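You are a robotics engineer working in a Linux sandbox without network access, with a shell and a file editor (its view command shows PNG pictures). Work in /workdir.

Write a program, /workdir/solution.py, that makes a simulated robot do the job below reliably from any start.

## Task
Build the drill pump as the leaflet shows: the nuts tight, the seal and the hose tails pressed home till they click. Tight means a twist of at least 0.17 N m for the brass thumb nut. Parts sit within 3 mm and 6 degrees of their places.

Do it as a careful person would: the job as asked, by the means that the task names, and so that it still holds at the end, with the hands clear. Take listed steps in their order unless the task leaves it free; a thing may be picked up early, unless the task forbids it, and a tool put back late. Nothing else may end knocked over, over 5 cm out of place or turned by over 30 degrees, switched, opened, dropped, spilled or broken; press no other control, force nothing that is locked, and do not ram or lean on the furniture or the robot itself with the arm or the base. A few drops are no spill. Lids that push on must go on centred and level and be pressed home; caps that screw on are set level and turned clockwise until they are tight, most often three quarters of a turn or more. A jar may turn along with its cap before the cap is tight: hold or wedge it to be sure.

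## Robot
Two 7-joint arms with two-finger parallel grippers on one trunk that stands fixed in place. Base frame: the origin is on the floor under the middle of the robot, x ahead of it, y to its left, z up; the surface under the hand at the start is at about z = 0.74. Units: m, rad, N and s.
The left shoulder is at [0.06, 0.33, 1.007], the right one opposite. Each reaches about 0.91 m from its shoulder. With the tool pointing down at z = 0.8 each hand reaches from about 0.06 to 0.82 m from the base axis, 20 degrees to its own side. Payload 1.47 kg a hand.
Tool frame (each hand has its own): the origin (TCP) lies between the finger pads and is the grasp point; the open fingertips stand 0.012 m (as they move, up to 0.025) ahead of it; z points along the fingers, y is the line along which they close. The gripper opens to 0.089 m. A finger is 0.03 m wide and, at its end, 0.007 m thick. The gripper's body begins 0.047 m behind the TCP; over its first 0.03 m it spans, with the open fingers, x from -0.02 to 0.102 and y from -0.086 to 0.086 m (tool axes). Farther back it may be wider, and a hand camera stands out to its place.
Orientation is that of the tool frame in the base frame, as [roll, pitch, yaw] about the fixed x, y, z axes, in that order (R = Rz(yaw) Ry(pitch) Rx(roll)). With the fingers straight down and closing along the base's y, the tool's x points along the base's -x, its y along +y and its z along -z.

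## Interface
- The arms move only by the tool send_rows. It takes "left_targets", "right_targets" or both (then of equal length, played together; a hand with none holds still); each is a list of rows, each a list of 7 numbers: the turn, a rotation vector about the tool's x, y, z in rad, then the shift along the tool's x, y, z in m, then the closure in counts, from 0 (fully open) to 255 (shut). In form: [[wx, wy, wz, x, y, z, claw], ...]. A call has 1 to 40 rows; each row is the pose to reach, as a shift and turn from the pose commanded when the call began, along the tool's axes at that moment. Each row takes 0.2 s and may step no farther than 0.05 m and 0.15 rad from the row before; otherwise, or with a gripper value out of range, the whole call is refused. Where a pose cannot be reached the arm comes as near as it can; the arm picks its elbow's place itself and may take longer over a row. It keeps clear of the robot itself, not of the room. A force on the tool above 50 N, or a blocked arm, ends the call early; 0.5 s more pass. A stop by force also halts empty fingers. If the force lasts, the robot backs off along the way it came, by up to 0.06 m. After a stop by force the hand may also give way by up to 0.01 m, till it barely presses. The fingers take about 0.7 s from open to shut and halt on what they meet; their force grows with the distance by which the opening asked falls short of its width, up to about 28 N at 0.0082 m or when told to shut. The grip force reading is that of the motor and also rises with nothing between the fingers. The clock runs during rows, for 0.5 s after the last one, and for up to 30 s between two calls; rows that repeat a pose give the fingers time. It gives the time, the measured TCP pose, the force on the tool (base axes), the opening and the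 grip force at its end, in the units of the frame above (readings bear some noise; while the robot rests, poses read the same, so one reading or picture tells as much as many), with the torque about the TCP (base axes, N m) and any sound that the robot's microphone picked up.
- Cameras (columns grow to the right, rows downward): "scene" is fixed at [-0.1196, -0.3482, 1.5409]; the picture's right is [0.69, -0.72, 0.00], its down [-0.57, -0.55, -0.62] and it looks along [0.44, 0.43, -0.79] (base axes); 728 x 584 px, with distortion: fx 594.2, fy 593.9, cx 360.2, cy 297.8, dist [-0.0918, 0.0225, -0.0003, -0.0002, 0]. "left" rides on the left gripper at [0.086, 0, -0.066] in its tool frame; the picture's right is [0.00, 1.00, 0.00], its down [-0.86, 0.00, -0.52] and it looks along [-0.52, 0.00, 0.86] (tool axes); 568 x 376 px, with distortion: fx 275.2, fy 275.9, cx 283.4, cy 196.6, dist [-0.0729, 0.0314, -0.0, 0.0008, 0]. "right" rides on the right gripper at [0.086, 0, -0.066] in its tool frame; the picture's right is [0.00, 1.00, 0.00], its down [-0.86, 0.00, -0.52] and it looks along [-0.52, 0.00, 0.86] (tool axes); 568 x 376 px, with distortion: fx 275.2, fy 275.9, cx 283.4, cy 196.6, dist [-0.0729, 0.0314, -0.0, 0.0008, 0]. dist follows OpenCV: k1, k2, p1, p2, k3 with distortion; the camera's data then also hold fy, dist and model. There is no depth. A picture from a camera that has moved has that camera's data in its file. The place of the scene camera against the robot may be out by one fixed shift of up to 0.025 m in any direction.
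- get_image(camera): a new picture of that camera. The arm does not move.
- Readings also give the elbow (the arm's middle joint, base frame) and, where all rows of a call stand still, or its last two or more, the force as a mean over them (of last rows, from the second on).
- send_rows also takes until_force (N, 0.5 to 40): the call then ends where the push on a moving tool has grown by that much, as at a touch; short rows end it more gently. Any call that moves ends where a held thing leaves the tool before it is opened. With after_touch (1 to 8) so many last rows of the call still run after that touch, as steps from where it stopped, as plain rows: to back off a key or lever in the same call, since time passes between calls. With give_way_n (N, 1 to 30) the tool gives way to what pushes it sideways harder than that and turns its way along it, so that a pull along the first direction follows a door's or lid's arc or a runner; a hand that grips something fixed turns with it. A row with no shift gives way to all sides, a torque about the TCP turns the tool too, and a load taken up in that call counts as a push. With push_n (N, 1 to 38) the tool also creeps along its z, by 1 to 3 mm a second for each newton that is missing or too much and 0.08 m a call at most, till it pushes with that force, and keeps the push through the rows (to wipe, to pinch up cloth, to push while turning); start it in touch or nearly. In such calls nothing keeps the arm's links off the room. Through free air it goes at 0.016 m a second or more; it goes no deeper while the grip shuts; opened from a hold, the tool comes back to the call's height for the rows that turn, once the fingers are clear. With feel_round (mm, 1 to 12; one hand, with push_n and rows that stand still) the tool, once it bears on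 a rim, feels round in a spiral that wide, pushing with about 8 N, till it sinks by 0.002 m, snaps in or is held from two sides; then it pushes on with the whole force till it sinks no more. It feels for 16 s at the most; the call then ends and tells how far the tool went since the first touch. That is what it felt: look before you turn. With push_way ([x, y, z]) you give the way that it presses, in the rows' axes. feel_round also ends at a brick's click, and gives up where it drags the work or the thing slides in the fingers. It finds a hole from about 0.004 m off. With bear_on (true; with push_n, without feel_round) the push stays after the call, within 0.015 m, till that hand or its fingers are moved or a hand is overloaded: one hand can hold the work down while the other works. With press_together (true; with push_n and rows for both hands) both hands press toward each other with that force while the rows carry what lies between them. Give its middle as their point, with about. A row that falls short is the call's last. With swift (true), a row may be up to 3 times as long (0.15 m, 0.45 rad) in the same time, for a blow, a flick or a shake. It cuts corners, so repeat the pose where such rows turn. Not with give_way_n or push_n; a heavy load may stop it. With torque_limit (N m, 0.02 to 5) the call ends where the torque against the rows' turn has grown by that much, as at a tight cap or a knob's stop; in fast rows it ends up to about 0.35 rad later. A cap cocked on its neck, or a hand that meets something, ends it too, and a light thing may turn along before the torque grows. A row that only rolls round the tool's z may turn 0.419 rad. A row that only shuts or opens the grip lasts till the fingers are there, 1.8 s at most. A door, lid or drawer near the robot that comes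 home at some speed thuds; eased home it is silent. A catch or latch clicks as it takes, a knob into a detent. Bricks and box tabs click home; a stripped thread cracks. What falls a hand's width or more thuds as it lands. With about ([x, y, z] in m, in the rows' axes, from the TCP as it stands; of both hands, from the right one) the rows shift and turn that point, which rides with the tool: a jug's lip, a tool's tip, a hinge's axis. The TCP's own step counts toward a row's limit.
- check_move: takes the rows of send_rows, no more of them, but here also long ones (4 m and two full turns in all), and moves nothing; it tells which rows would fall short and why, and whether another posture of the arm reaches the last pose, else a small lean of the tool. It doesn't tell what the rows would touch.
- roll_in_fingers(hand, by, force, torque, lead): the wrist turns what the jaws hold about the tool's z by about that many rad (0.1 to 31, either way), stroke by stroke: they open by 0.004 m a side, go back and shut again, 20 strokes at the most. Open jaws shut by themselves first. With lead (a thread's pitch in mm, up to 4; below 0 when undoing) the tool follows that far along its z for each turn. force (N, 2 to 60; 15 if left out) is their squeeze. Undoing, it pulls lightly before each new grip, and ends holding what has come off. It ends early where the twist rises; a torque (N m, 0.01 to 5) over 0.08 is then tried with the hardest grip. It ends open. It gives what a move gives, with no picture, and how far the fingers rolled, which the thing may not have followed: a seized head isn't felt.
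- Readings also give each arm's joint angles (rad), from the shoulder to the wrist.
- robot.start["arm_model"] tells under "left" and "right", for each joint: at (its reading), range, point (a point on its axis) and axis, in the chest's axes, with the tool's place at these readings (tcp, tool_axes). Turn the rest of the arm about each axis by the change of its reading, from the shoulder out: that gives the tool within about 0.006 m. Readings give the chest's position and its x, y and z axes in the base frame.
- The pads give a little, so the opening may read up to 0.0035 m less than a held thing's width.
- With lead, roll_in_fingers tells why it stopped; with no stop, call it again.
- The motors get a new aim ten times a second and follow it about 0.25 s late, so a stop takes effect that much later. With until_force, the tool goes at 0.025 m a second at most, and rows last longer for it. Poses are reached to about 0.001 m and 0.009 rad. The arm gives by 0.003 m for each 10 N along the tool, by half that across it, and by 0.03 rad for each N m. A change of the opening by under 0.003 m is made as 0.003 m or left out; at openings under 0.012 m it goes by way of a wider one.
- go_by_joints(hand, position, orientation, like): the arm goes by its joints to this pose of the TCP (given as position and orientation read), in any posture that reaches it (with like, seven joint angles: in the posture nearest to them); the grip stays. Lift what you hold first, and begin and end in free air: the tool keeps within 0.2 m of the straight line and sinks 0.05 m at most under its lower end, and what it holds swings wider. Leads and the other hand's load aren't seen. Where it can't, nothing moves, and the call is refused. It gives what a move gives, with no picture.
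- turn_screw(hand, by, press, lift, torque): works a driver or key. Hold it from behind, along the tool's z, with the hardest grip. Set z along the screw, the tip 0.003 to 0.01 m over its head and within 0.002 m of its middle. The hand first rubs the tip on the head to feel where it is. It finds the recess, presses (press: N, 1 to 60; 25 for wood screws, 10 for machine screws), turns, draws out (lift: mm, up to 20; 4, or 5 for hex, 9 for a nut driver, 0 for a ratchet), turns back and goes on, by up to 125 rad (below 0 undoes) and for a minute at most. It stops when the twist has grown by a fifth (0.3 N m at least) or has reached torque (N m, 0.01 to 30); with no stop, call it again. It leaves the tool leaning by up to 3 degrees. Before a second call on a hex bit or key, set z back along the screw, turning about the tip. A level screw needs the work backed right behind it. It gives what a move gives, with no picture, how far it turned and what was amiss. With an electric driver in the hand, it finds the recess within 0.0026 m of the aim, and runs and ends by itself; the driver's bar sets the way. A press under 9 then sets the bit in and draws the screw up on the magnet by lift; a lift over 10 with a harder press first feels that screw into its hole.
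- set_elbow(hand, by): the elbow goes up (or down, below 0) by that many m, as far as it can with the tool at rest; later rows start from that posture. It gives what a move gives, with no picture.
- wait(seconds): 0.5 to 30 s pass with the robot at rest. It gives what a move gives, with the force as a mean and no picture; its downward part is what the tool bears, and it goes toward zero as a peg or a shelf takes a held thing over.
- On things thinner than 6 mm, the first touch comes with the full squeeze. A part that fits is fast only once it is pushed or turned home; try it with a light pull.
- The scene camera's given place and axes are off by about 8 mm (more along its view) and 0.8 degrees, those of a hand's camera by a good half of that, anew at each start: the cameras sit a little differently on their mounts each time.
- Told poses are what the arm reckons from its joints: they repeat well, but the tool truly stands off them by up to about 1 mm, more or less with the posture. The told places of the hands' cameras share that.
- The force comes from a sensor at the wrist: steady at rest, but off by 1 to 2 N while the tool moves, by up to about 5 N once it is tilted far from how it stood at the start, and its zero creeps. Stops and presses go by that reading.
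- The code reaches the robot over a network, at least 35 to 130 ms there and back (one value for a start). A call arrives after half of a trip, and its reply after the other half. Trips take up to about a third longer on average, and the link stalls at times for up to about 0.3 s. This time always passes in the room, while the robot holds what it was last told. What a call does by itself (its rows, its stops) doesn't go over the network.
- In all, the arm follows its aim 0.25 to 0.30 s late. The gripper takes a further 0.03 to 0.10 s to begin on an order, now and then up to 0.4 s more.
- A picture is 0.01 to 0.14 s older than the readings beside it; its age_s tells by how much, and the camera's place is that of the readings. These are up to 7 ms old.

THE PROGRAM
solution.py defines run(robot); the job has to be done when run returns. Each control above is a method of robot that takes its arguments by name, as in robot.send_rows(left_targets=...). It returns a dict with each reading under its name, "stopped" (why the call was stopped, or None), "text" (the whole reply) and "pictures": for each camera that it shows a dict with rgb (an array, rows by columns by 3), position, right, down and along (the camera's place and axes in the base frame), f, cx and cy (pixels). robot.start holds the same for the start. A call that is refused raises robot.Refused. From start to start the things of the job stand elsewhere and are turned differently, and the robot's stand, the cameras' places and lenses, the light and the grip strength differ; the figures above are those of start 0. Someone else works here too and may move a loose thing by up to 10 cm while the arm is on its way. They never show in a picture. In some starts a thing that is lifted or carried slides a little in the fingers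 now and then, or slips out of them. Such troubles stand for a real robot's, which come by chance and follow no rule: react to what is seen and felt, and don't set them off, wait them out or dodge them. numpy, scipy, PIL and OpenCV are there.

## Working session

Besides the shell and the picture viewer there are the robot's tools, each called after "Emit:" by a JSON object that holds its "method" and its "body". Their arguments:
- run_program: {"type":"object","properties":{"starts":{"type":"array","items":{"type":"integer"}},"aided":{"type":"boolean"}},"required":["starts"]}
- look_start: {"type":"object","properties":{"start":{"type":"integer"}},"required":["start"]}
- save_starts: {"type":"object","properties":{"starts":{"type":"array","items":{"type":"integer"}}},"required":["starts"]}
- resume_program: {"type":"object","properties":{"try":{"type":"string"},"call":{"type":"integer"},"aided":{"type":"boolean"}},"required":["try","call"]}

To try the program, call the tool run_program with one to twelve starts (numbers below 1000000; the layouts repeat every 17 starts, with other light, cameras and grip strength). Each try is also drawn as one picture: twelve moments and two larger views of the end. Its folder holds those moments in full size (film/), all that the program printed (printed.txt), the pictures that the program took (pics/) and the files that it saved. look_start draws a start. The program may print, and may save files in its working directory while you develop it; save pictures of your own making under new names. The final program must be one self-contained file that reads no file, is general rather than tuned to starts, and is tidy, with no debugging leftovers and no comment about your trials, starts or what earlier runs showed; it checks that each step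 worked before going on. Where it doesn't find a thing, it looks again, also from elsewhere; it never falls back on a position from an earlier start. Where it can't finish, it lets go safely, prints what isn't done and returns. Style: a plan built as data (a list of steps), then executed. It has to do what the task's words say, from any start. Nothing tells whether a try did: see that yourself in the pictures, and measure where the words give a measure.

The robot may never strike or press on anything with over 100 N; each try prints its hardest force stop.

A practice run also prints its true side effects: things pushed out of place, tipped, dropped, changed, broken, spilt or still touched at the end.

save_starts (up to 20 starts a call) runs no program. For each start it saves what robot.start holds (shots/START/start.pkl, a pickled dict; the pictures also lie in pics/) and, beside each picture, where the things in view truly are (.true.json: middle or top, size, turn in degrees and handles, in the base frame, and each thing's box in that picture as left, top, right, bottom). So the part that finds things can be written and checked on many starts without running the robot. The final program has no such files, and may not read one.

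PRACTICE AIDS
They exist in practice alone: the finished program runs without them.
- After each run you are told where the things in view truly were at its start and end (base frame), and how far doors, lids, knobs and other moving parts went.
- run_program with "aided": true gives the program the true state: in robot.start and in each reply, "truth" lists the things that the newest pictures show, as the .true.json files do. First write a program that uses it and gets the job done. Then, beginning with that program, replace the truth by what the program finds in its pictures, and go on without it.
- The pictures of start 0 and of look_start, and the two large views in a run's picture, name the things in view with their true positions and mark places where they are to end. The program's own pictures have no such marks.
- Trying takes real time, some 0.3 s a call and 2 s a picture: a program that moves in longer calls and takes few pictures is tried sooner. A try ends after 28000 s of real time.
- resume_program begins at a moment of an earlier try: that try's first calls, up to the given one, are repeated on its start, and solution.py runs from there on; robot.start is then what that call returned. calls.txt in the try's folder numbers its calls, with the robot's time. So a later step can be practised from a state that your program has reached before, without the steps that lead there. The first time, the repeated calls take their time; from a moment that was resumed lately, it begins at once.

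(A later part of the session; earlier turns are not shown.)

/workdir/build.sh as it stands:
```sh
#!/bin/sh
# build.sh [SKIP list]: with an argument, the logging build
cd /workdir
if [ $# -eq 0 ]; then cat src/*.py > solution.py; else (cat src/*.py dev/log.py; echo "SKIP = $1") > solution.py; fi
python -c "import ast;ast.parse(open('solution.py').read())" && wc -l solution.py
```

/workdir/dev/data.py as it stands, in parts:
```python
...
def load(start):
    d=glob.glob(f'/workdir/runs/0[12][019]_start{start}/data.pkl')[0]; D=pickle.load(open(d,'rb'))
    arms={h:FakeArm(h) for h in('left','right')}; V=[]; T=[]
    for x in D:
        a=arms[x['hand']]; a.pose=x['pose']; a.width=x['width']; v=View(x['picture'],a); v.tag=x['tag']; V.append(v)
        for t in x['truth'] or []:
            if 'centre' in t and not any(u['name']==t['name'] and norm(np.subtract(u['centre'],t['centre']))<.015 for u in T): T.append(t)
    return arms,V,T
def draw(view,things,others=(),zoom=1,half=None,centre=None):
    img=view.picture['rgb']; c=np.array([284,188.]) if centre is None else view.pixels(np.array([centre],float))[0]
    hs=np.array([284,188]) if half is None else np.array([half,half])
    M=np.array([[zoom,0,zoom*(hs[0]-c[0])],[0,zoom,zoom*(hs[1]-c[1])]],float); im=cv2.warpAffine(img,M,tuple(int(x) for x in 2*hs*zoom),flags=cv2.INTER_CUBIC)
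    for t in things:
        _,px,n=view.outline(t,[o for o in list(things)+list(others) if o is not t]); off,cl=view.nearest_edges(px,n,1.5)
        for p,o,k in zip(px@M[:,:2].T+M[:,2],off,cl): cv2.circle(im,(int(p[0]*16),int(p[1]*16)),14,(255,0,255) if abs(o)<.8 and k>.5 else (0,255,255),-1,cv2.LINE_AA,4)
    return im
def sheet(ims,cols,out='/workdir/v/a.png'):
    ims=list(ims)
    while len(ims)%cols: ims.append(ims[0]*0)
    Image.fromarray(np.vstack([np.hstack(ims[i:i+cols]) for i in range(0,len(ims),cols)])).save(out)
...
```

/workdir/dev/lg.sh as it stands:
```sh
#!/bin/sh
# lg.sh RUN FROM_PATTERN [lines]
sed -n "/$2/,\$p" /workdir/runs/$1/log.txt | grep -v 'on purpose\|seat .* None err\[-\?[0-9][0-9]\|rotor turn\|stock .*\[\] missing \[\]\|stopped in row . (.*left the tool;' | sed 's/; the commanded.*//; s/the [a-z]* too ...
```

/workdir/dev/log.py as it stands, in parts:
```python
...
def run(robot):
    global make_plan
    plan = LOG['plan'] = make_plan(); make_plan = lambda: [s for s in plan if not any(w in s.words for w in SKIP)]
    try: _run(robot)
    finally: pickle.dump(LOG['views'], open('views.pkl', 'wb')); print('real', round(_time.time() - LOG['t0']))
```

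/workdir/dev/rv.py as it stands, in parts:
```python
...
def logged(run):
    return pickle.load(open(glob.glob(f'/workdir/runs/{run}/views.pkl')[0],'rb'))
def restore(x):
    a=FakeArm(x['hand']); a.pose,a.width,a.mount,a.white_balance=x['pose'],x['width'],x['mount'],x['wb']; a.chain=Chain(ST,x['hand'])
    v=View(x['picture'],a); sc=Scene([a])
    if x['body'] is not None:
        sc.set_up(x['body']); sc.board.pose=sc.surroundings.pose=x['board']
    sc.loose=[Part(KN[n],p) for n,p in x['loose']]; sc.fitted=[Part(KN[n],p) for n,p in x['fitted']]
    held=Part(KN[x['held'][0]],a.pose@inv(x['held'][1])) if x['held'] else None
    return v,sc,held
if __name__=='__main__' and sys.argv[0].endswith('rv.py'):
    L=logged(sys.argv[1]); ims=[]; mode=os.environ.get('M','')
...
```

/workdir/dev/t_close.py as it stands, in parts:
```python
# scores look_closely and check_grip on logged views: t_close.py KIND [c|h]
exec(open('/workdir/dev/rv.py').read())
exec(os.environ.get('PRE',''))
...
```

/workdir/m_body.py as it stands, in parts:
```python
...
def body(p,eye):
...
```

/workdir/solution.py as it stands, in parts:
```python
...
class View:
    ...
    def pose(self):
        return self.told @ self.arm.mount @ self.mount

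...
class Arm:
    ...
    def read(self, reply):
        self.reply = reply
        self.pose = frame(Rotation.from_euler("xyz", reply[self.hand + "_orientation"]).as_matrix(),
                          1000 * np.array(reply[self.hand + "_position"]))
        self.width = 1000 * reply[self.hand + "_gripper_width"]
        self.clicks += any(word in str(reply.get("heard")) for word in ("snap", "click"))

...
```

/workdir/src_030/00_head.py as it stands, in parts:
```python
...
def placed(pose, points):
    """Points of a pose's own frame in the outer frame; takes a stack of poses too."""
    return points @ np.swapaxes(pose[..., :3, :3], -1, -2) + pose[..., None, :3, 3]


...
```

Emit:
{"method": "run_program", "body": {"starts": [69,70,71,72,73,74,75,76,77,78,79,80], "aided": false}}

```text
start 69: the program ran to its end; ended at 1314 s after 479 calls; force stops 0; side effects: none; picture: runs/037_start69/film.png
truly, at the start (base frame, m): pump rotor middle [0.302, 0.107, 0.779], turned 17.0 degrees; pump vane middle [0.39, 0.32, 0.764], turned 0.0 degrees; pump vane middle [0.39, 0.275, 0.764], turned 0.0 degrees; pump vane middle [0.39, 0.23, 0.764], turned 0.0 degrees; pump vane middle [0.39, 0.185, 0.764], turned 0.0 degrees; pump gasket middle [0.577, -0.135, 0.763], turned -90.0 degrees; pump cover middle [0.625, 0.253, 0.763], turned -88.0 degrees; brass thumb nut middle [0.406, -0.169, 0.761], turned -110.0 degrees; brass thumb nut middle [0.67, -0.054, 0.751], turned 92.0 degrees; brass thumb nut middle [0.31, -0.157, 0.751], turned 87.0 degrees; shaft seal middle [0.664, 0.147, 0.754], turned -168.0 degrees; hose tail middle [0.334, -0.13, 0.764], turned -76.0 degrees; hose tail middle [0.304, -0.085, 0.752], turned -144.0 degrees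; blue work t-shirt middle [0.549, 0.507, 0.79], its own corners (two of the hem, then the upper outer ends) [[0.506, 0.408, 0.746], [0.524, 0.44, 0.745], [0.589, 0.41, 0.774], [0.574, 0.41, 0.748]], the middle of its top edge [0.57, 0.566, 0.822], 12% lying open; grey laundry tub middle [0.555, 0.51, 0.782], turned -90.0 degrees; pump body middle [0.526, 0.07, 0.784], turned -90.0 degrees
truly, at the end (base frame, m): pump rotor middle [0.523, 0.069, 0.798], turned 91.0 degrees; pump gasket middle [0.519, 0.075, 0.794], turned 32.0 degrees; pump cover middle [0.519, 0.062, 0.806], turned 152.0 degrees; brass thumb nut middle [0.569, 0.071, 0.811], turned -129.0 degrees; brass thumb nut middle [0.499, 0.109, 0.811], turned -81.0 degrees; brass thumb nut middle [0.501, 0.029, 0.811], turned -132.0 degrees; shaft seal middle [0.523, 0.069, 0.816], turned 60.0 degrees; hose tail middle [0.521, 0.145, 0.806], turned 139.0 degrees; hose tail middle [0.525, -0.007, 0.806], turned -6.0 degrees
The pump is built.
real 1676

start 70: the program ran to its end; ended at 1417 s after 561 calls; force stops 0; side effects: none; picture: runs/037_start70/film.png
truly, at the start (base frame, m): pump rotor middle [0.439, 0.344, 0.791], turned 119.0 degrees; pump vane middle [0.29, 0.32, 0.764], turned 0.0 degrees; pump vane middle [0.29, 0.275, 0.764], turned 0.0 degrees; pump vane middle [0.29, 0.23, 0.764], turned 0.0 degrees; pump vane middle [0.29, 0.185, 0.764], turned 0.0 degrees; pump gasket middle [0.477, -0.135, 0.763], turned -90.0 degrees; pump cover middle [0.507, 0.231, 0.763], turned -94.0 degrees; brass thumb nut middle [0.208, -0.137, 0.751], turned -91.0 degrees; brass thumb nut middle [0.252, 0.135, 0.761], turned -30.0 degrees; brass thumb nut middle [0.247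, 0.01, 0.761], turned -37.0 degrees; shaft seal middle [0.338, 0.334, 0.758], turned -77.0 degrees; hose tail middle [0.321, -0.192, 0.764], turned 75.0 degrees; hose tail middle [0.408, -0.055, 0.764], turned -99.0 degrees; blue work t-shirt middle [0.449, 0.506, 0.79], its own corners (two of the hem, then the upper outer ends) [[0.406, 0.408, 0.746], [0.425, 0.44, 0.745], [0.489, 0.41, 0.774], [0.474, 0.41, 0.748]], the middle of its top edge [0.47, 0.565, 0.822], 12% lying open; grey laundry tub middle [0.455, 0.51, 0.782], turned -90.0 degrees; pump body middle [0.426, 0.07, 0.784], turned -90.0 degrees
truly, at the end (base frame, m): pump rotor middle [0.426, 0.067, 0.798], turned 90.0 degrees; pump gasket middle [0.433, 0.067, 0.794], turned -90.0 degrees; pump cover middle [0.423, 0.073, 0.806], turned 30.0 degrees; brass thumb nut middle [0.403, 0.027, 0.811], turned 118.0 degrees; brass thumb nut middle [0.403, 0.107, 0.811], turned -40.0 degrees; brass thumb nut middle [0.472, 0.067, 0.811], turned -36.0 degrees; shaft seal middle [0.427, 0.067, 0.816], turned -95.0 degrees; hose tail middle [0.426, -0.009, 0.806], turned 63.0 degrees; hose tail middle [0.426, 0.143, 0.806], turned -75.0 degrees
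set the cover on: the right arm did not get through: stopped in row 4 (right hand): the held thing left the tool; the commanded pose is now the measured one
set the cover on: the left arm did not get through: stopped in row 3 (left hand): the held thing left the tool; the commanded pose is now the measured one
set the cover on: the cover is not where it was
press hose tail 2 home: the hose tail is not down in its seat
The pump is built.
real 1783

start 71: the program ran to its end; ended at 1298 s after 497 calls; force stops 0; side effects: none; picture: runs/037_start71/film.png
truly, at the start (base frame, m): pump rotor middle [0.332, 0.133, 0.791], turned 8.0 degrees; pump vane middle [0.39, 0.17, 0.764], turned 0.0 degrees; pump vane middle [0.39, 0.125, 0.764], turned 0.0 degrees; pump vane middle [0.39, 0.08, 0.764], turned 0.0 degrees; pump vane middle [0.39, 0.035, 0.764], turned 0.0 degrees; pump gasket middle [0.577, -0.285, 0.763], turned -90.0 degrees; pump cover middle [0.632, 0.129, 0.763], turned 130.0 degrees; brass thumb nut middle [0.613, -0.05, 0.761], turned 114.0 degrees; brass thumb nut middle [0.327, -0.24, 0.761], turned -120.0 degrees; brass thumb nut middle [0.327, -0.305, 0.761], turned -3.0 degrees; shaft seal middle [0.449, 0.202, 0.758], turned -30.0 degrees; hose tail middle [0.388, -0.085, 0.765], turned -22.0 degrees; hose tail middle [0.717, -0.243, 0.752], turned 14.0 degrees; pump body middle [0.526, -0.08, 0.784], turned -90.0 degrees; earplug box middle [0.475, -0.465, 0.791], turned -98.0 degrees; pump parts board middle [0.49, -0.08, 0.753], turned -90.0 degrees
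truly, at the end (base frame, m): pump rotor middle [0.526, -0.081, 0.798], turned -91.0 degrees; pump gasket middle [0.532, -0.081, 0.794], turned -90.0 degrees; pump cover middle [0.523, -0.076, 0.806], turned 29.0 degrees; brass thumb nut middle [0.572, -0.082, 0.811], turned -167.0 degrees; brass thumb nut middle [0.503, -0.041, 0.811], turned 175.0 degrees; brass thumb nut middle [0.502, -0.121, 0.811], turned -23.0 degrees; shaft seal middle [0.526, -0.082, 0.816], turned 91.0 degrees; hose tail middle [0.527, -0.005, 0.806], turned 21.0 degrees; hose tail middle [0.525, -0.157, 0.806], turned 71.0 degrees
set nut 3 on its stud: the thumb nut does not go in
set nut 3 on its stud: the thumb nut is not where it was
The pump is built.
real 1700

start 72: the program ran to its end; ended at 1117 s after 391 calls; force stops 0; side effects: none; picture: runs/037_start72/film.png
truly, at the start (base frame, m): pump rotor middle [0.532, 0.072, 0.791], turned -107.0 degrees; pump vane middle [0.29, 0.32, 0.764], turned 0.0 degrees; pump vane middle [0.29, 0.275, 0.764], turned 0.0 degrees; pump vane middle [0.29, 0.23, 0.764], turned 0.0 degrees; pump vane middle [0.29, 0.185, 0.764], turned 0.0 degrees; pump gasket middle [0.477, -0.135, 0.763], turned -90.0 degrees; pump cover middle [0.512, 0.269, 0.763], turned -105.0 degrees; brass thumb nut middle [0.554, -0.032, 0.761], turned 151.0 degrees; brass thumb nut middle [0.295, 0.089, 0.761], turned 75.0 degrees; brass thumb nut middle [0.209, -0.157, 0.751], turned 89.0 degrees; shaft seal middle [0.356, 0.354, 0.758], turned -142.0 degrees; hose tail middle [0.321, -0.039, 0.764], turned 87.0 degrees; hose tail middle [0.385, -0.108, 0.764], turned 36.0 degrees; blue work t-shirt middle [0.449, 0.506, 0.79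], its own corners (two of the hem, then the upper outer ends) [[0.406, 0.408, 0.746], [0.425, 0.44, 0.745], [0.489, 0.41, 0.774], [0.474, 0.41, 0.748]], the middle of its top edge [0.47, 0.565, 0.822], 12% lying open; pump body middle [0.426, 0.07, 0.784], turned -90.0 degrees; grey laundry tub middle [0.455, 0.51, 0.782], turned -90.0 degrees
truly, at the end (base frame, m): pump rotor middle [0.425, 0.069, 0.798], turned 90.0 degrees; pump gasket middle [0.433, 0.069, 0.794], turned -90.0 degrees; pump cover middle [0.422, 0.063, 0.806], turned 151.0 degrees; brass thumb nut middle [0.472, 0.069, 0.811], turned -141.0 degrees; brass thumb nut middle [0.402, 0.109, 0.811], turned 92.0 degrees; brass thumb nut middle [0.403, 0.029, 0.811], turned -71.0 degrees; shaft seal middle [0.425, 0.069, 0.816], turned -112.0 degrees; hose tail middle [0.426, -0.007, 0.806], turned -31.0 degrees; hose tail middle [0.425, 0.145, 0.806], turned 18.0 degrees
The pump is built.
real 1483

start 73: the program ran to its end; ended at 1599 s after 620 calls; force stops 0; side effects: none; picture: runs/037_start73/film.png
truly, at the start (base frame, m): pump rotor middle [0.37, 0.167, 0.791], turned -170.0 degrees; pump vane middle [0.29, 0.22, 0.764], turned 0.0 degrees; pump vane middle [0.29, 0.175, 0.764], turned 0.0 degrees; pump vane middle [0.29, 0.13, 0.764], turned 0.0 degrees; pump vane middle [0.29, 0.085, 0.764], turned 0.0 degrees; pump gasket middle [0.477, -0.235, 0.763], turned -90.0 degrees; pump cover middle [0.541, 0.2, 0.763], turned -123.0 degrees; brass thumb nut middle [0.549, -0.076, 0.761], turned -44.0 degrees; brass thumb nut middle [0.272, 0.015, 0.761], turned -105.0 degrees; brass thumb nut middle [0.278, -0.029, 0.761], turned -62.0 degrees;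 shaft seal middle [0.531, 0.022, 0.758], turned 141.0 degrees; hose tail middle [0.546, -0.136, 0.764], turned 117.0 degrees; hose tail middle [0.28, -0.14, 0.764], turned 47.0 degrees; pump body middle [0.426, -0.03, 0.784], turned -90.0 degrees; blue work t-shirt middle [0.449, 0.407, 0.79], its own corners (two of the hem, then the upper outer ends) [[0.406, 0.308, 0.746], [0.424, 0.34, 0.745], [0.489, 0.31, 0.774], [0.474, 0.31, 0.748]], the middle of its top edge [0.47, 0.466, 0.822], 12% lying open; pump parts board middle [0.39, -0.03, 0.753], turned -90.0 degrees
truly, at the end (base frame, m): pump rotor middle [0.421, -0.032, 0.798], turned -91.0 degrees; pump gasket middle [0.417, -0.037, 0.794], turned 150.0 degrees; pump cover middle [0.418, -0.025, 0.806], turned 30.0 degrees; brass thumb nut middle [0.467, -0.031, 0.811], turned -146.0 degrees; brass thumb nut middle [0.398, -0.071, 0.811], turned -165.0 degrees; brass thumb nut middle [0.398, 0.009, 0.811], turned -74.0 degrees; shaft seal middle [0.421, -0.031, 0.816], turned 33.0 degrees; hose tail middle [0.421, -0.107, 0.806], turned -112.0 degrees; hose tail middle [0.421, 0.045, 0.806], turned 56.0 degrees
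slide vane 2 into its slot: the right arm did not get through: stopped in row 6 (right hand): the held thing left the tool; the commanded pose is now the measured one
slide vane 3 into its slot: the left arm did not get through: stopped in row 8 (left hand): the held thing left the tool; the commanded pose is now the measured one
lay the gasket on: the right arm did not get through: stopped in row 8 (right hand): the held thing left the tool; the commanded pose is now the measured one
lay the gasket on: the gasket is not down in its seat
tighten nut 1: the thumb nut is not down in its seat
The pump is built.
real 1928

start 74: the program ran to its end; ended at 1134 s after 419 calls; force stops 0; side effects: none; picture: runs/037_start74/film.png
truly, at the start (base frame, m): pump rotor middle [0.328, 0.183, 0.791], turned 9.0 degrees; pump vane middle [0.39, 0.27, 0.764], turned 0.0 degrees; pump vane middle [0.39, 0.225, 0.764], turned 0.0 degrees; pump vane middle [0.39, 0.18, 0.764], turned 0.0 degrees; pump vane middle [0.39, 0.135, 0.764], turned 0.0 degrees; pump gasket middle [0.577, -0.185, 0.763], turned -90.0 degrees; pump cover middle [0.595, 0.262, 0.763], turned 143.0 degrees; brass thumb nut middle [0.651, -0.025, 0.761], turned 55.0 degrees; brass thumb nut middle [0.348, -0.22, 0.761], turned -90.0 degrees; brass thumb nut middle [0.384, -0.006, 0.761], turned 31.0 degrees; shaft seal middle [0.466, 0.295, 0.758], turned 163.0 degrees; hose tail middle [0.419, -0.076, 0.764], turned 1.0 degrees; hose tail middle [0.358, -0.068, 0.764], turned -116.0 degrees; blue work t-shirt middle [0.549, 0.456, 0.79], its own corners (two of the hem, then the upper outer ends) [[0.506, 0.358, 0.746], [0.525, 0.39, 0.745], [0.589, 0.36, 0.774], [0.574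, 0.36, 0.748]], the middle of its top edge [0.57, 0.515, 0.822], 12% lying open; grey laundry tub middle [0.555, 0.46, 0.782], turned -90.0 degrees; pump body middle [0.526, 0.02, 0.784], turned -90.0 degrees
truly, at the end (base frame, m): pump rotor middle [0.531, 0.017, 0.798], turned 89.0 degrees; pump gasket middle [0.538, 0.018, 0.794], turned -88.0 degrees; pump cover middle [0.527, 0.011, 0.806], turned 151.0 degrees; brass thumb nut middle [0.509, -0.023, 0.811], turned -133.0 degrees; brass thumb nut middle [0.577, 0.019, 0.811], turned -12.0 degrees; brass thumb nut middle [0.507, 0.057, 0.811], turned -27.0 degrees; shaft seal middle [0.531, 0.017, 0.816], turned 160.0 degrees; hose tail middle [0.533, -0.058, 0.806], turned -168.0 degrees; hose tail middle [0.529, 0.094, 0.806], turned 44.0 degrees
The pump is built.
real 1616

start 75: the program ran to its end; ended at 1165 s after 428 calls; force stops 0; side effects: none; picture: runs/037_start75/film.png
truly, at the start (base frame, m): pump rotor middle [0.284, 0.138, 0.791], turned 89.0 degrees; pump vane middle [0.34, 0.27, 0.764], turned 0.0 degrees; pump vane middle [0.34, 0.225, 0.764], turned 0.0 degrees; pump vane middle [0.34, 0.18, 0.764], turned 0.0 degrees; pump vane middle [0.34, 0.135, 0.764], turned 0.0 degrees; pump gasket middle [0.527, -0.185, 0.763], turned -90.0 degrees; pump cover middle [0.59, 0.199, 0.763], turned 125.0 degrees; brass thumb nut middle [0.359, 0.1, 0.761], turned -112.0 degrees; brass thumb nut middle [0.281, -0.173, 0.761], turned -2.0 degrees; brass thumb nut middle [0.339, -0.17, 0.761], turned 37.0 degrees; shaft seal middle [0.284, 0.308, 0.755], turned 22.0 degrees; hose tail middle [0.28, -0.064, 0.764], turned 99.0 degrees; hose tail middle [0.312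, 0.027, 0.764], turned -80.0 degrees; pump body middle [0.476, 0.02, 0.784], turned -90.0 degrees; pump parts board middle [0.44, 0.02, 0.753], turned -90.0 degrees; earplug box middle [0.425, -0.365, 0.791], turned -98.0 degrees
truly, at the end (base frame, m): pump rotor middle [0.475, 0.018, 0.798], turned 87.0 degrees; pump vane middle [0.455, 0.02, 0.78], turned 176.0 degrees; pump vane middle [0.476, 0.037, 0.78], turned 86.0 degrees; pump gasket middle [0.482, 0.018, 0.794], turned -91.0 degrees; pump cover middle [0.471, 0.025, 0.806], turned 29.0 degrees; brass thumb nut middle [0.452, 0.058, 0.811], turned -19.0 degrees; brass thumb nut middle [0.451, -0.022, 0.811], turned -31.0 degrees; brass thumb nut middle [0.52, 0.017, 0.811], turned -70.0 degrees; shaft seal middle [0.474, 0.018, 0.816], turned -147.0 degrees; hose tail middle [0.476, 0.094, 0.806], turned 178.0 degrees; hose tail middle [0.473, -0.058, 0.806], turned -58.0 degrees
slide vane 2 into its slot: the right arm did not get through: stopped in row 6 (right hand): the held thing left the tool; the commanded pose is now the measured one
The pump is built.
real 1491

start 76: the program ran to its end; ended at 1440 s after 540 calls; force stops 0; side effects: none; picture: runs/037_start76/film.png
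truly, at the start (base frame, m): pump rotor middle [0.336, -0.012, 0.791], turned 114.0 degrees; pump vane middle [0.39, 0.27, 0.764], turned 0.0 degrees; pump vane middle [0.39, 0.225, 0.764], turned 0.0 degrees; pump vane middle [0.39, 0.18, 0.764], turned 0.0 degrees; pump vane middle [0.39, 0.135, 0.764], turned 0.0 degrees; pump gasket middle [0.577, -0.185, 0.763], turned -90.0 degrees; pump cover middle [0.588, 0.263, 0.763], turned 33.0 degrees; brass thumb nut middle [0.635, 0.0, 0.761], turned -8.0 degrees; brass thumb nut middle [0.428, -0.238, 0.761], turned 20.0 degrees; brass thumb nut middle [0.34, -0.229, 0.761], turned -151.0 degrees; shaft seal middle [0.627, 0.084, 0.758], turned -20.0 degrees; hose tail middle [0.369, 0.051, 0.765], turned -91.0 degrees; hose tail middle [0.703, -0.188, 0.752], turned 133.0 degrees; pump body middle [0.526, 0.02, 0.784], turned -90.0 degrees; pump parts board middle [0.49, 0.02, 0.753], turned -90.0 degrees; earplug box middle [0.475, -0.365, 0.791], turned -98.0 degrees
truly, at the end (base frame, m): pump rotor middle [0.526, 0.017, 0.798], turned -2.0 degrees; pump gasket middle [0.522, 0.023, 0.794], turned 29.0 degrees; pump cover middle [0.533, 0.017, 0.806], turned -91.0 degrees; brass thumb nut middle [0.571, 0.016, 0.811], turned -155.0 degrees; brass thumb nut middle [0.502, -0.023, 0.811], turned -85.0 degrees; brass thumb nut middle [0.503, 0.057, 0.811], turned -123.0 degrees; shaft seal middle [0.526, 0.017, 0.816], turned 73.0 degrees; hose tail middle [0.526, 0.093, 0.806], turned 107.0 degrees; hose tail middle [0.524, -0.059, 0.806], turned -169.0 degrees
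lay the gasket on: the right arm did not get through: stopped in row 6 (right hand): the held thing left the tool; the commanded pose is now the measured one
set nut 1 on its stud: the fingers did not get the thumb nut
set hose tail 1 into its port: the pump body is not where it was
The pump is built.
real 1768

start 77: the program ran to its end; ended at 1233 s after 435 calls; force stops 0; side effects: none; picture: runs/037_start77/film.png
truly, at the start (base frame, m): pump rotor middle [0.345, 0.131, 0.791], turned 165.0 degrees; pump vane middle [0.29, 0.17, 0.764], turned 0.0 degrees; pump vane middle [0.29, 0.125, 0.764], turned 0.0 degrees; pump vane middle [0.29, 0.08, 0.764], turned 0.0 degrees; pump vane middle [0.29, 0.035, 0.764], turned 0.0 degrees; pump gasket middle [0.477, -0.285, 0.763], turned -90.0 degrees; pump cover middle [0.499, 0.113, 0.763], turned 78.0 degrees; brass thumb nut middle [0.21, -0.254, 0.751], turned 95.0 degrees; brass thumb nut middle [0.52, -0.074, 0.761], turned 4.0 degrees; brass thumb nut middle [0.526, -0.181, 0.761], turned 51.0 degrees; shaft seal middle [0.284, -0.034, 0.758], turned -137.0 degrees; hose tail middle [0.3, -0.141, 0.765], turned -72.0 degrees; hose tail middle [0.292, -0.255, 0.765], turned -23.0 degrees; pump body middle [0.426, -0.08, 0.784], turned -90.0 degrees; pump parts board middle [0.39, -0.08, 0.753], turned -90.0 degrees; blue work t-shirt middle [0.449, 0.357, 0.79], its own corners (two of the hem, then the upper outer ends) [[0.406, 0.258, 0.746], [0.424, 0.29, 0.745], [0.489, 0.26, 0.774], [0.474, 0.26, 0.748]], the middle of its top edge [0.47, 0.416, 0.822], 12% lying open
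truly, at the end (base frame, m): pump rotor middle [0.423, -0.081, 0.798], turned -92.0 degrees; pump gasket middle [0.43, -0.08, 0.794], turned -91.0 degrees; pump cover middle [0.43, -0.081, 0.806], turned -91.0 degrees; brass thumb nut middle [0.399, -0.12, 0.811], turned 56.0 degrees; brass thumb nut middle [0.469, -0.082, 0.811], turned -37.0 degrees; brass thumb nut middle [0.401, -0.04, 0.811], turned 52.0 degrees; shaft seal middle [0.423, -0.081, 0.816], turned -154.0 degrees; hose tail middle [0.425, -0.004, 0.806], turned 9.0 degrees; hose tail middle [0.421, -0.156, 0.806], turned -159.0 degrees; folded blue work t-shirt middle [0.404, -0.549, 0.769], turned -89.0 degrees; folded blue work t-shirt middle [0.421, -0.544, 0.749], turned -91.0 degrees
The pump is built.
real 1652

start 78: the program ran to its end; ended at 1168 s after 405 calls; force stops 0; side effects: none; picture: runs/037_start78/film.png
truly, at the start (base frame, m): pump rotor middle [0.315, -0.066, 0.791], turned -96.0 degrees; pump vane middle [0.34, 0.22, 0.764], turned 0.0 degrees; pump vane middle [0.34, 0.175, 0.764], turned 0.0 degrees; pump vane middle [0.34, 0.13, 0.764], turned 0.0 degrees; pump vane middle [0.34, 0.085, 0.764], turned 0.0 degrees; pump gasket middle [0.527, -0.235, 0.763], turned -90.0 degrees; pump cover middle [0.598, 0.203, 0.763], turned 12.0 degrees; brass thumb nut middle [0.597, 0.051, 0.761], turned -153.0 degrees; brass thumb nut middle [0.259, -0.259, 0.751], turned 89.0 degrees; brass thumb nut middle [0.351, -0.222, 0.761], turned -118.0 degrees; shaft seal middle [0.276, 0.065, 0.758], turned -177.0 degrees; hose tail middle [0.341, 0.011, 0.764], turned -9.0 degrees; hose tail middle [0.6, -0.106, 0.764], turned -111.0 degrees; pump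 body middle [0.476, -0.03, 0.784], turned -90.0 degrees; pump parts board middle [0.44, -0.03, 0.753], turned -90.0 degrees; earplug box middle [0.425, -0.415, 0.791], turned -98.0 degrees
truly, at the end (base frame, m): pump rotor middle [0.475, -0.03, 0.798], turned -89.0 degrees; pump gasket middle [0.483, -0.031, 0.794], turned -90.0 degrees; pump cover middle [0.482, -0.03, 0.806], turned -90.0 degrees; brass thumb nut middle [0.521, -0.03, 0.811], turned -54.0 degrees; brass thumb nut middle [0.453, -0.07, 0.811], turned -105.0 degrees; brass thumb nut middle [0.452, 0.009, 0.811], turned -86.0 degrees; shaft seal middle [0.475, -0.03, 0.816], turned -84.0 degrees; hose tail middle [0.476, -0.106, 0.806], turned -59.0 degrees; hose tail middle [0.474, 0.046, 0.806], turned 162.0 degrees
The pump is built.
real 1557

start 79: the program ran to its end; ended at 1409 s after 567 calls; force stops 0; side effects: none; picture: runs/037_start79/film.png
truly, at the start (base frame, m): pump rotor middle [0.525, 0.17, 0.796], turned -90.0 degrees; pump vane middle [0.44, 0.27, 0.764], turned 0.0 degrees; pump vane middle [0.44, 0.225, 0.764], turned 0.0 degrees; pump vane middle [0.44, 0.18, 0.764], turned 0.0 degrees; pump vane middle [0.44, 0.135, 0.764], turned 0.0 degrees; pump gasket middle [0.627, -0.185, 0.763], turned -90.0 degrees; pump cover middle [0.665, 0.229, 0.763], turned 158.0 degrees; brass thumb nut middle [0.413, -0.025, 0.761], turned -21.0 degrees; brass thumb nut middle [0.521, -0.241, 0.761], turned 175.0 degrees; brass thumb nut middle [0.449, -0.198, 0.761], turned 37.0 degrees; shaft seal middle [0.367, 0.223, 0.755], turned -121.0 degrees; hose tail middle [0.432, 0.044, 0.764], turned 98.0 degrees; hose tail middle [0.349, -0.186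, 0.752], turned 177.0 degrees; blue work t-shirt middle [0.599, 0.457, 0.79], its own corners (two of the hem, then the upper outer ends) [[0.556, 0.358, 0.746], [0.574, 0.39, 0.745], [0.639, 0.36, 0.774], [0.624, 0.36, 0.748]], the middle of its top edge [0.62, 0.516, 0.822], 12% lying open; grey laundry tub middle [0.605, 0.46, 0.782], turned -90.0 degrees; earplug box middle [0.525, -0.365, 0.791], turned -98.0 degrees
truly, at the end (base frame, m): pump rotor middle [0.575, 0.021, 0.798], turned -91.0 degrees; pump gasket middle [0.582, 0.021, 0.794], turned -90.0 degrees; pump cover middle [0.571, 0.015, 0.806], turned 150.0 degrees; brass thumb nut middle [0.551, 0.061, 0.811], turned 25.0 degrees; brass thumb nut middle [0.552, -0.019, 0.811], turned -70.0 degrees; brass thumb nut middle [0.621, 0.021, 0.811], turned -18.0 degrees; shaft seal middle [0.575, 0.021, 0.816], turned 99.0 degrees; hose tail middle [0.574, 0.097, 0.806], turned -179.0 degrees; hose tail middle [0.575, -0.055, 0.806], turned 158.0 degrees
slide vane 4 into its slot: the left arm did not get through: stopped in row 8 (left hand): the held thing left the tool; the commanded pose is now the measured one
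lay the gasket on: the right arm did not get through: stopped in row 6 (right hand): the held thing left the tool; the commanded pose is now the measured one
set nut 2 on its stud: the thumb nut is not where it was
The pump is built.
real 1706

start 80: the program ran to its end; ended at 1208 s after 431 calls; force stops 0; side effects: none; picture: runs/037_start80/film.png
truly, at the start (base frame, m): pump rotor middle [0.471, 0.209, 0.791], turned 71.0 degrees; pump vane middle [0.39, 0.22, 0.764], turned 0.0 degrees; pump vane middle [0.39, 0.175, 0.764], turned 0.0 degrees; pump vane middle [0.39, 0.13, 0.764], turned 0.0 degrees; pump vane middle [0.39, 0.085, 0.764], turned 0.0 degrees; pump gasket middle [0.577, -0.235, 0.763], turned -90.0 degrees; pump cover middle [0.654, 0.187, 0.764], turned 110.0 degrees; brass thumb nut middle [0.362, -0.085, 0.761], turned -45.0 degrees; brass thumb nut middle [0.328, -0.194, 0.761], turned -122.0 degrees; brass thumb nut middle [0.387, -0.147, 0.761], turned 178.0 degrees; shaft seal middle [0.411, 0.043, 0.758], turned -5.0 degrees; hose tail middle [0.395, -0.23, 0.764], turned -154.0 degrees; hose tail middle [0.308, -0.297, 0.754], turned -149.0 degrees; pump body middle [0.526, -0.03, 0.784], turned -90.0 degrees; pump parts board middle [0.49, -0.03, 0.753], turned -90.0 degrees; blue work t-shirt middle [0.549, 0.407, 0.79], its own corners (two of the hem, then the upper outer ends) [[0.506, 0.308, 0.746], [0.524, 0.34, 0.745], [0.589, 0.31, 0.774], [0.574, 0.31, 0.748]], the middle of its top edge [0.57, 0.466, 0.822], 12% lying open
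truly, at the end (base frame, m): pump rotor middle [0.525, -0.031, 0.798], turned 3.0 degrees; pump gasket middle [0.532, -0.031, 0.794], turned -89.0 degrees; pump cover middle [0.521, -0.037, 0.806], turned 151.0 degrees; brass thumb nut middle [0.502, -0.071, 0.811], turned 37.0 degrees; brass thumb nut middle [0.571, -0.03, 0.811], turned -12.0 degrees; brass thumb nut middle [0.501, 0.009, 0.811], turned -73.0 degrees; shaft seal middle [0.525, -0.031, 0.816], turned -51.0 degrees; hose tail middle [0.524, 0.045, 0.806], turned 72.0 degrees; hose tail middle [0.526, -0.107, 0.806], turned -164.0 degrees
The pump is built.
real 1457
```

```bash
cd /workdir; cp -r src src_037; ./build.sh; cp solution.py sol_037.py; cat > dev/v_vanes.py <<'E'
exec(open('/workdir/dev/rv.py').read().split("if __name__")[0])
ims=[]
for d in sorted(glob.glob(f'/workdir/runs/{sys.argv[1]}_start*')):
    L=pickle.load(open(d+'/views.pkl','rb'))
    x=[x for x in L if x['step']=='lay the gasket on' and x['tag']=='put_in'][-1]; v,sc,held=restore(x)
    im=draw(v,[],zoom=1.5,half=100,centre=sc.body.pose[:3,3]+(0,0,40)); cv2.putText(im,d[-2:],(4,16),0,0.6,(255,255,0),2); ims.append(im)
sheet(ims,4)
E
python dev/v_vanes.py 037
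```

```text
1777 solution.py
```

View /workdir/v/a.png

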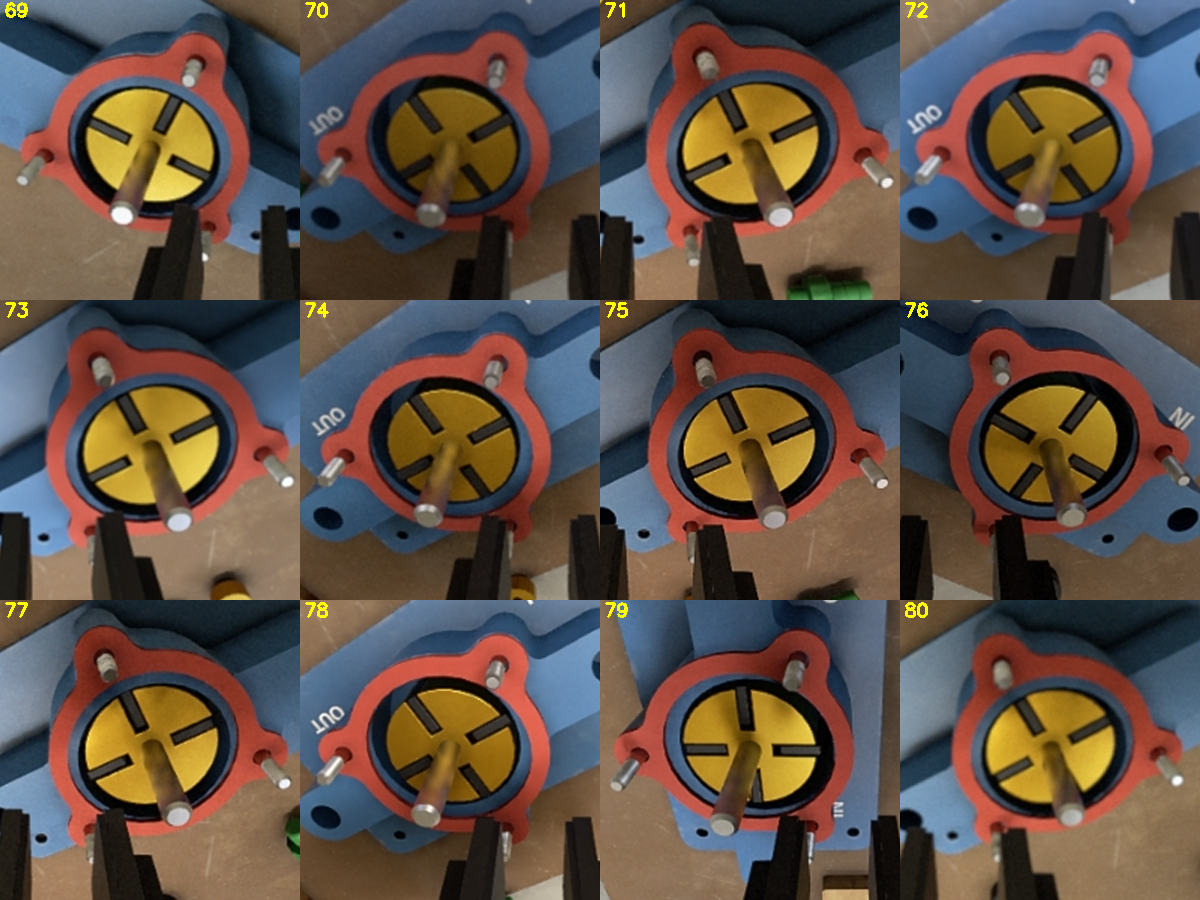

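View /workdir/runs/037_start74/film.png

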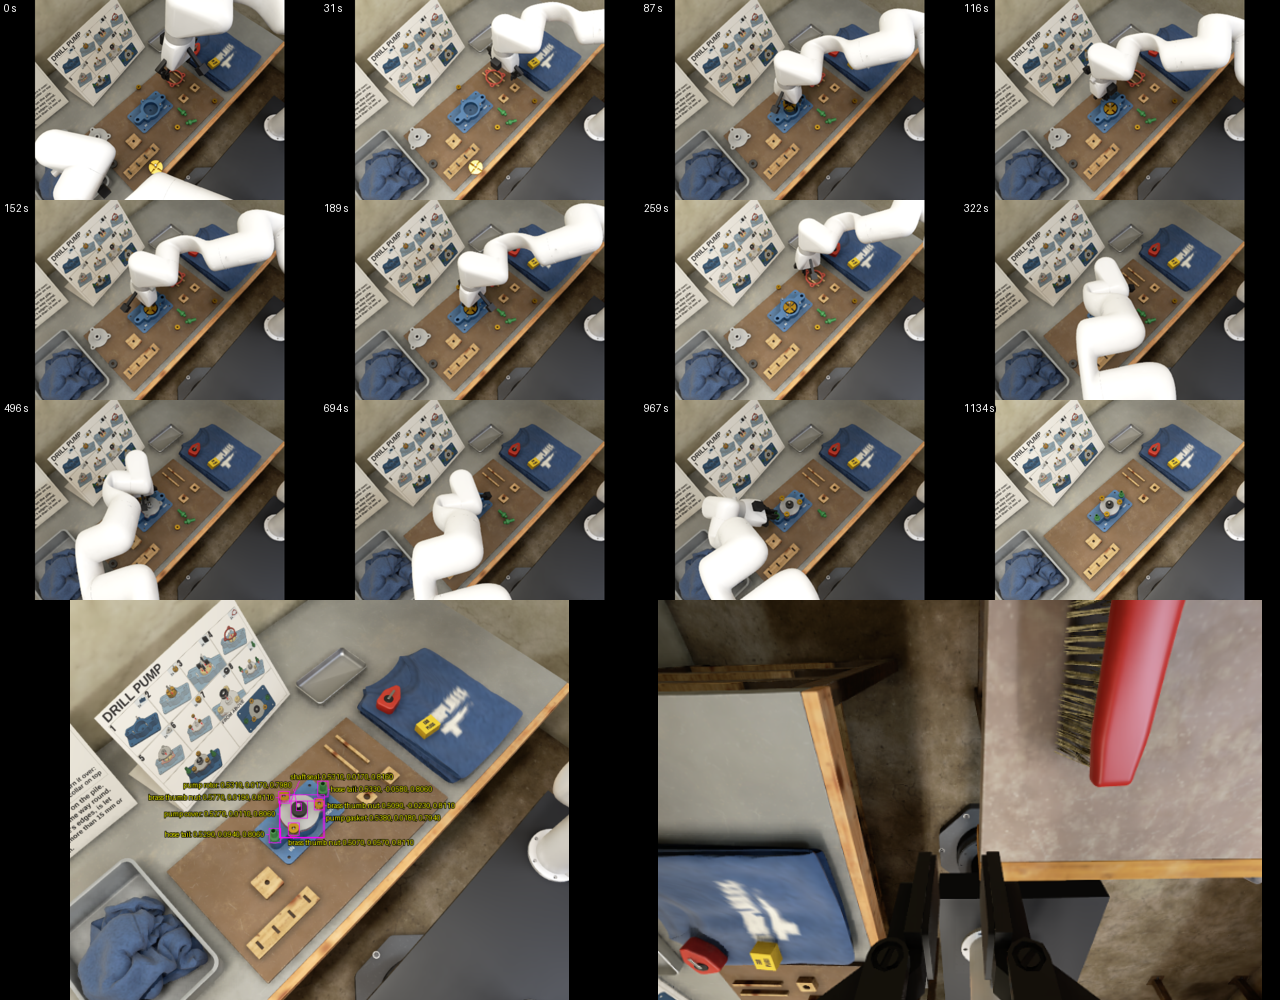

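```bash
cd /workdir; p(){ echo "--- $1"; dev/lg.sh 037_start$1 "$2" $3; }; p 70 "press hose tail 2" 8; p 71 "set nut 3" 28; p 73 "lay the gasket" 22;  p 76 "set nut 1" 8; p 76 "set hose tail 1" 18
```

```text
--- 70
== press hose tail 2 home (t1266, real 1635, v99)
v99 seat hose tail None 
TROUBLE in stand_over the hose tail is not down in its seat w0.0
v100 seat hose tail None 
pick hose tail left cost7.5 final=True part [435, 6, 810] tilt102.6 yaw55.4 tooltilt 43>60
v110 side hose tail True m0.71 moved[0, -1, -0][-1, 0, 2] 
v111 close hose tail True m0.51 moved[-4, -3, -0][-1, 1, -2] 
v112 grip m0.58 slid[2, 0, 2][0, -1, 0] 
--- 71
== set nut 3 on its stud (t688, real 1010, v42)
pick thumb nut right cost3.1 final=True part [325, -303, 752] tilt0.0 yaw-0.0 tooltilt 15>15
v42 close thumb nut True m0.68 moved[1, -3, 0][0, -0, -0] 
v43 grip m0.41 slid[-2, -0, -5][0, 24, -0] 
t712 r until4 at [513, -116, 845] w23.2 FORCE
t718 r push_8 feel_3 at [515, -114, 837] w23.2 went: [0.0007, 0.0016, -0.0072] stopped in row 4 (right hand): it sank and bears again, or is
v44 grip m0.22  
v45 grip m0.17  
TROUBLE in insert the thumb nut does not go in w23.2
v46 grip m0.35  
t729 r until3 at [402, -171, 800] w22.8 FORCE
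let go at [390, -171, 779] tilt0.1 yaw0.1 w22.8
v47 seat thumb nut None 
pick thumb nut left cost2.5 final=True part [386, -172, 752] tilt0.0 yaw0.0 tooltilt 0>0
v57 close thumb nut False m0.01 moved[0, 0, 0][0, 0, -0] 
TROUBLE in line_up the thumb nut is not where it was w31.6
v58 seat thumb nut None 
pick thumb nut right cost2.9 final=True part [347, -220, 752] tilt0.0 yaw-0.0 tooltilt 15>15
v68 close thumb nut True m0.67 moved[-0, -1, 0][-0, 0, -0] 
v69 grip m0.38  
t866 r until4 at [506, -119, 845] w23.6 FORCE
let go at [502, -121, 807] tilt0.1 yaw14.2 w23.6
v70 seat thumb nut 0.0 
== tighten nut 3 (t872, real 1198, v71)
v71 confirm pump body True m0.80 moved[-0, 2, 0][-0, 0, -0] 
v71 seat thumb nut 0.0 
t944 r by31 at [502, -120, 835] w36.0 fingers rolled: 21.118
t1020 r by31 at [502, -120, 832] w36.0 fingers rolled: 17.383 stopped: the twist at the wrist rose to the torque asked for
--- 73
== lay the gasket on (t404, real 464, v51)
pick gasket right cost5.6 final=True part [470, -234, 762] tilt0.0 yaw120.1 tooltilt 0>0
v51 close gasket True m0.75 moved[-0, -0, -0][0, 0, -0] 
t418 r until3 at [489, -203, 787] w18.9 FORCE
let go at [444, -117, 853] tilt0.1 yaw119.9 w0.0
v52 seat gasket None 
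stock [424, -29, 752] tilt0.1 yaw0.0 [('asket', 0.38)] missing []
pick gasket left cost6.1 final=True part [454, -163, 774] tilt16.1 yaw118.8 tooltilt 16>0
v62 side gasket True m0.37 moved[-2, 3, -4][9, -2, 7] 
pick gasket right cost6.4 final=True part [452, -159, 769] tilt23.7 yaw128.0 tooltilt 24>0
v63 side gasket True m0.72 moved[1, -1, 0][-2, 7, -5] 
pick gasket right cost6.4 final=True part [453, -161, 770] tilt25.3 yaw119.4 tooltilt 25>0
v64 side gasket True m0.76 moved[0, 0, -0][0, -0, -0] 
v65 close gasket True m0.76 moved[0, -0, 0][0, 0, -0] 
v66 grip m0.28  
t548 r until4 at [444, 2, 839] w9.9 FORCE
t556 r push_8 feel_3 at [445, 4, 826] w10.2 went: [-0.0002, 0.0014, -0.0109] stopped in row 4 (right hand): it sank and bears again, or is h
v67 grip m0.07  
let go at [426, -29, 804] tilt3.4 yaw120.8 w10.2
v68 seat gasket None 
TROUBLE in put_in the gasket is not down in its seat w19.2
v69 seat gasket None 
--- 76
== set nut 1 on its stud (t393, real 483, v43)
pick thumb nut left cost2.4 final=True part [338, -228, 754] tilt0.0 yaw60.8 tooltilt 0>0
v43 close thumb nut True m0.57 moved[2, -0, -0][0, -0, -9] 
pick thumb nut left cost2.4 final=True part [341, -229, 754] tilt0.0 yaw51.8 tooltilt 0>0
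v44 close thumb nut True m0.58 moved[-0, 1, 0][-0, 0, -3] 
TROUBLE in pick the fingers did not get the thumb nut w0.0
v45 seat thumb nut None 
stock [525, 20, 754] tilt0.0 yaw-0.2 [(' tail', 0.49)] missing []
--- 76
== set hose tail 1 into its port (t1118, real 1483, v74)
pick hose tail right cost7.0 final=True part [396, 51, 766] tilt90.0 yaw137.6 tooltilt 45>45
v74 side hose tail True m0.64 moved[11, 0, 0][-0, -2, 1] 
pick hose tail right cost7.4 final=True part [408, 51, 767] tilt91.9 yaw0.6 tooltilt 47>45
v75 side hose tail True m0.64 moved[-0, -1, -0][0, 2, -1] 
v76 close hose tail True m0.73 moved[-1, -1, -0][-0, -0, 0] 
v77 grip m0.62  
v77 confirm pump body False m0.30 moved[0, 0, 0][-0, -0, 0] 
TROUBLE in insert the pump body is not where it was w13.3
v78 grip m0.51  
t1165 r until3 at [363, -82, 803] w13.3 FORCE
let go at [358, -101, 753] tilt0.3 yaw-105.0 w13.3
v79 seat hose tail None 
pick hose tail left cost2.5 final=True part [355, -102, 753] tilt0.0 yaw0.0 tooltilt 15>15
v89 close hose tail True m0.69 moved[3, -1, -0][-0, 0, -0] 
v90 grip m0.50  
t1245 l until4 at [532, 94, 846] w13.7 FORCE
t1249 l push_8 feel_3 at [531, 94, 836] w13.7 went: [-0.0016, 0.0006, -0.0086] stopped in row 4 (left hand): it sank and bears again, or is 
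```

```bash
cd /workdir; p(){ echo "--- $1"; dev/lg.sh 037_start$1 "$2" $3; }; p 70 "set hose tail 2" 8;  p 73 "v69 seat gasket" 12; python - <<'E'
exec(open('/workdir/dev/rv.py').read().split("if __name__")[0])
ims=[]
for run,n in(('037_start70',98),('037_start70',99),('037_start76',77),('037_start73',66),('037_start73',68),('037_start71',43)):
    x=logged(run)[n]; v,sc,held=restore(x)
    im=draw(v,[t for t in [held] if t],zoom=1.25,half=160,centre=placed(x['pose'],np.array([[0,0,45]]))[0]); cv2.putText(im,run[-2:]+':'+str(n),(4,16),0,0.6,(255,255,0),2); ims.append(im)
sheet(ims,3)
E
```

```text
--- 70
== set hose tail 2 into its port (t1204, real 1565, v94)
pick hose tail left cost16.5 final=False part [320, -219, 765] tilt90.6 yaw-100.3 tooltilt 1>0
v94 side hose tail True m0.66 moved[-1, -12, 1][-3, 1, 3] 
pick hose tail left cost12.8 final=True part [319, -231, 766] tilt93.3 yaw-106.1 tooltilt 50>45
v95 side hose tail True m0.67 moved[-2, 0, -0][2, -0, -2] 
v96 close hose tail True m0.65 moved[0, 0, 0][-1, 0, -1] 
v97 grip m0.24  
t1263 l until4 at [413, -28, 832] w13.3 FORCE
--- 73
v69 seat gasket None 
pick gasket right cost6.4 final=True part [425, -27, 810] tilt17.2 yaw-118.3 tooltilt 17>0
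v79 side gasket True m0.79 moved[0, 0, -0][0, -0, -0] 
v80 close gasket True m0.78 moved[-0, 0, 0][-0, -0, 0] 
v81 grip m0.58 slid[1, 0, -1][-0, 0, -1] 
let go at [423, -30, 798] tilt0.3 yaw120.5 w10.2
== set the cover on (t675, real 764, v83)
pick cover right cost3.7 final=True part [534, 204, 752] tilt0.0 yaw86.7 tooltilt 15>15
v83 close cover True m0.67 moved[-0, -0, -0][-0, 0, -0] 
v84 grip m0.40  
let go at [423, -29, 797] tilt0.2 yaw-119.7 w27.2
== set nut 1 on its stud (t710, real 797, v86)
```

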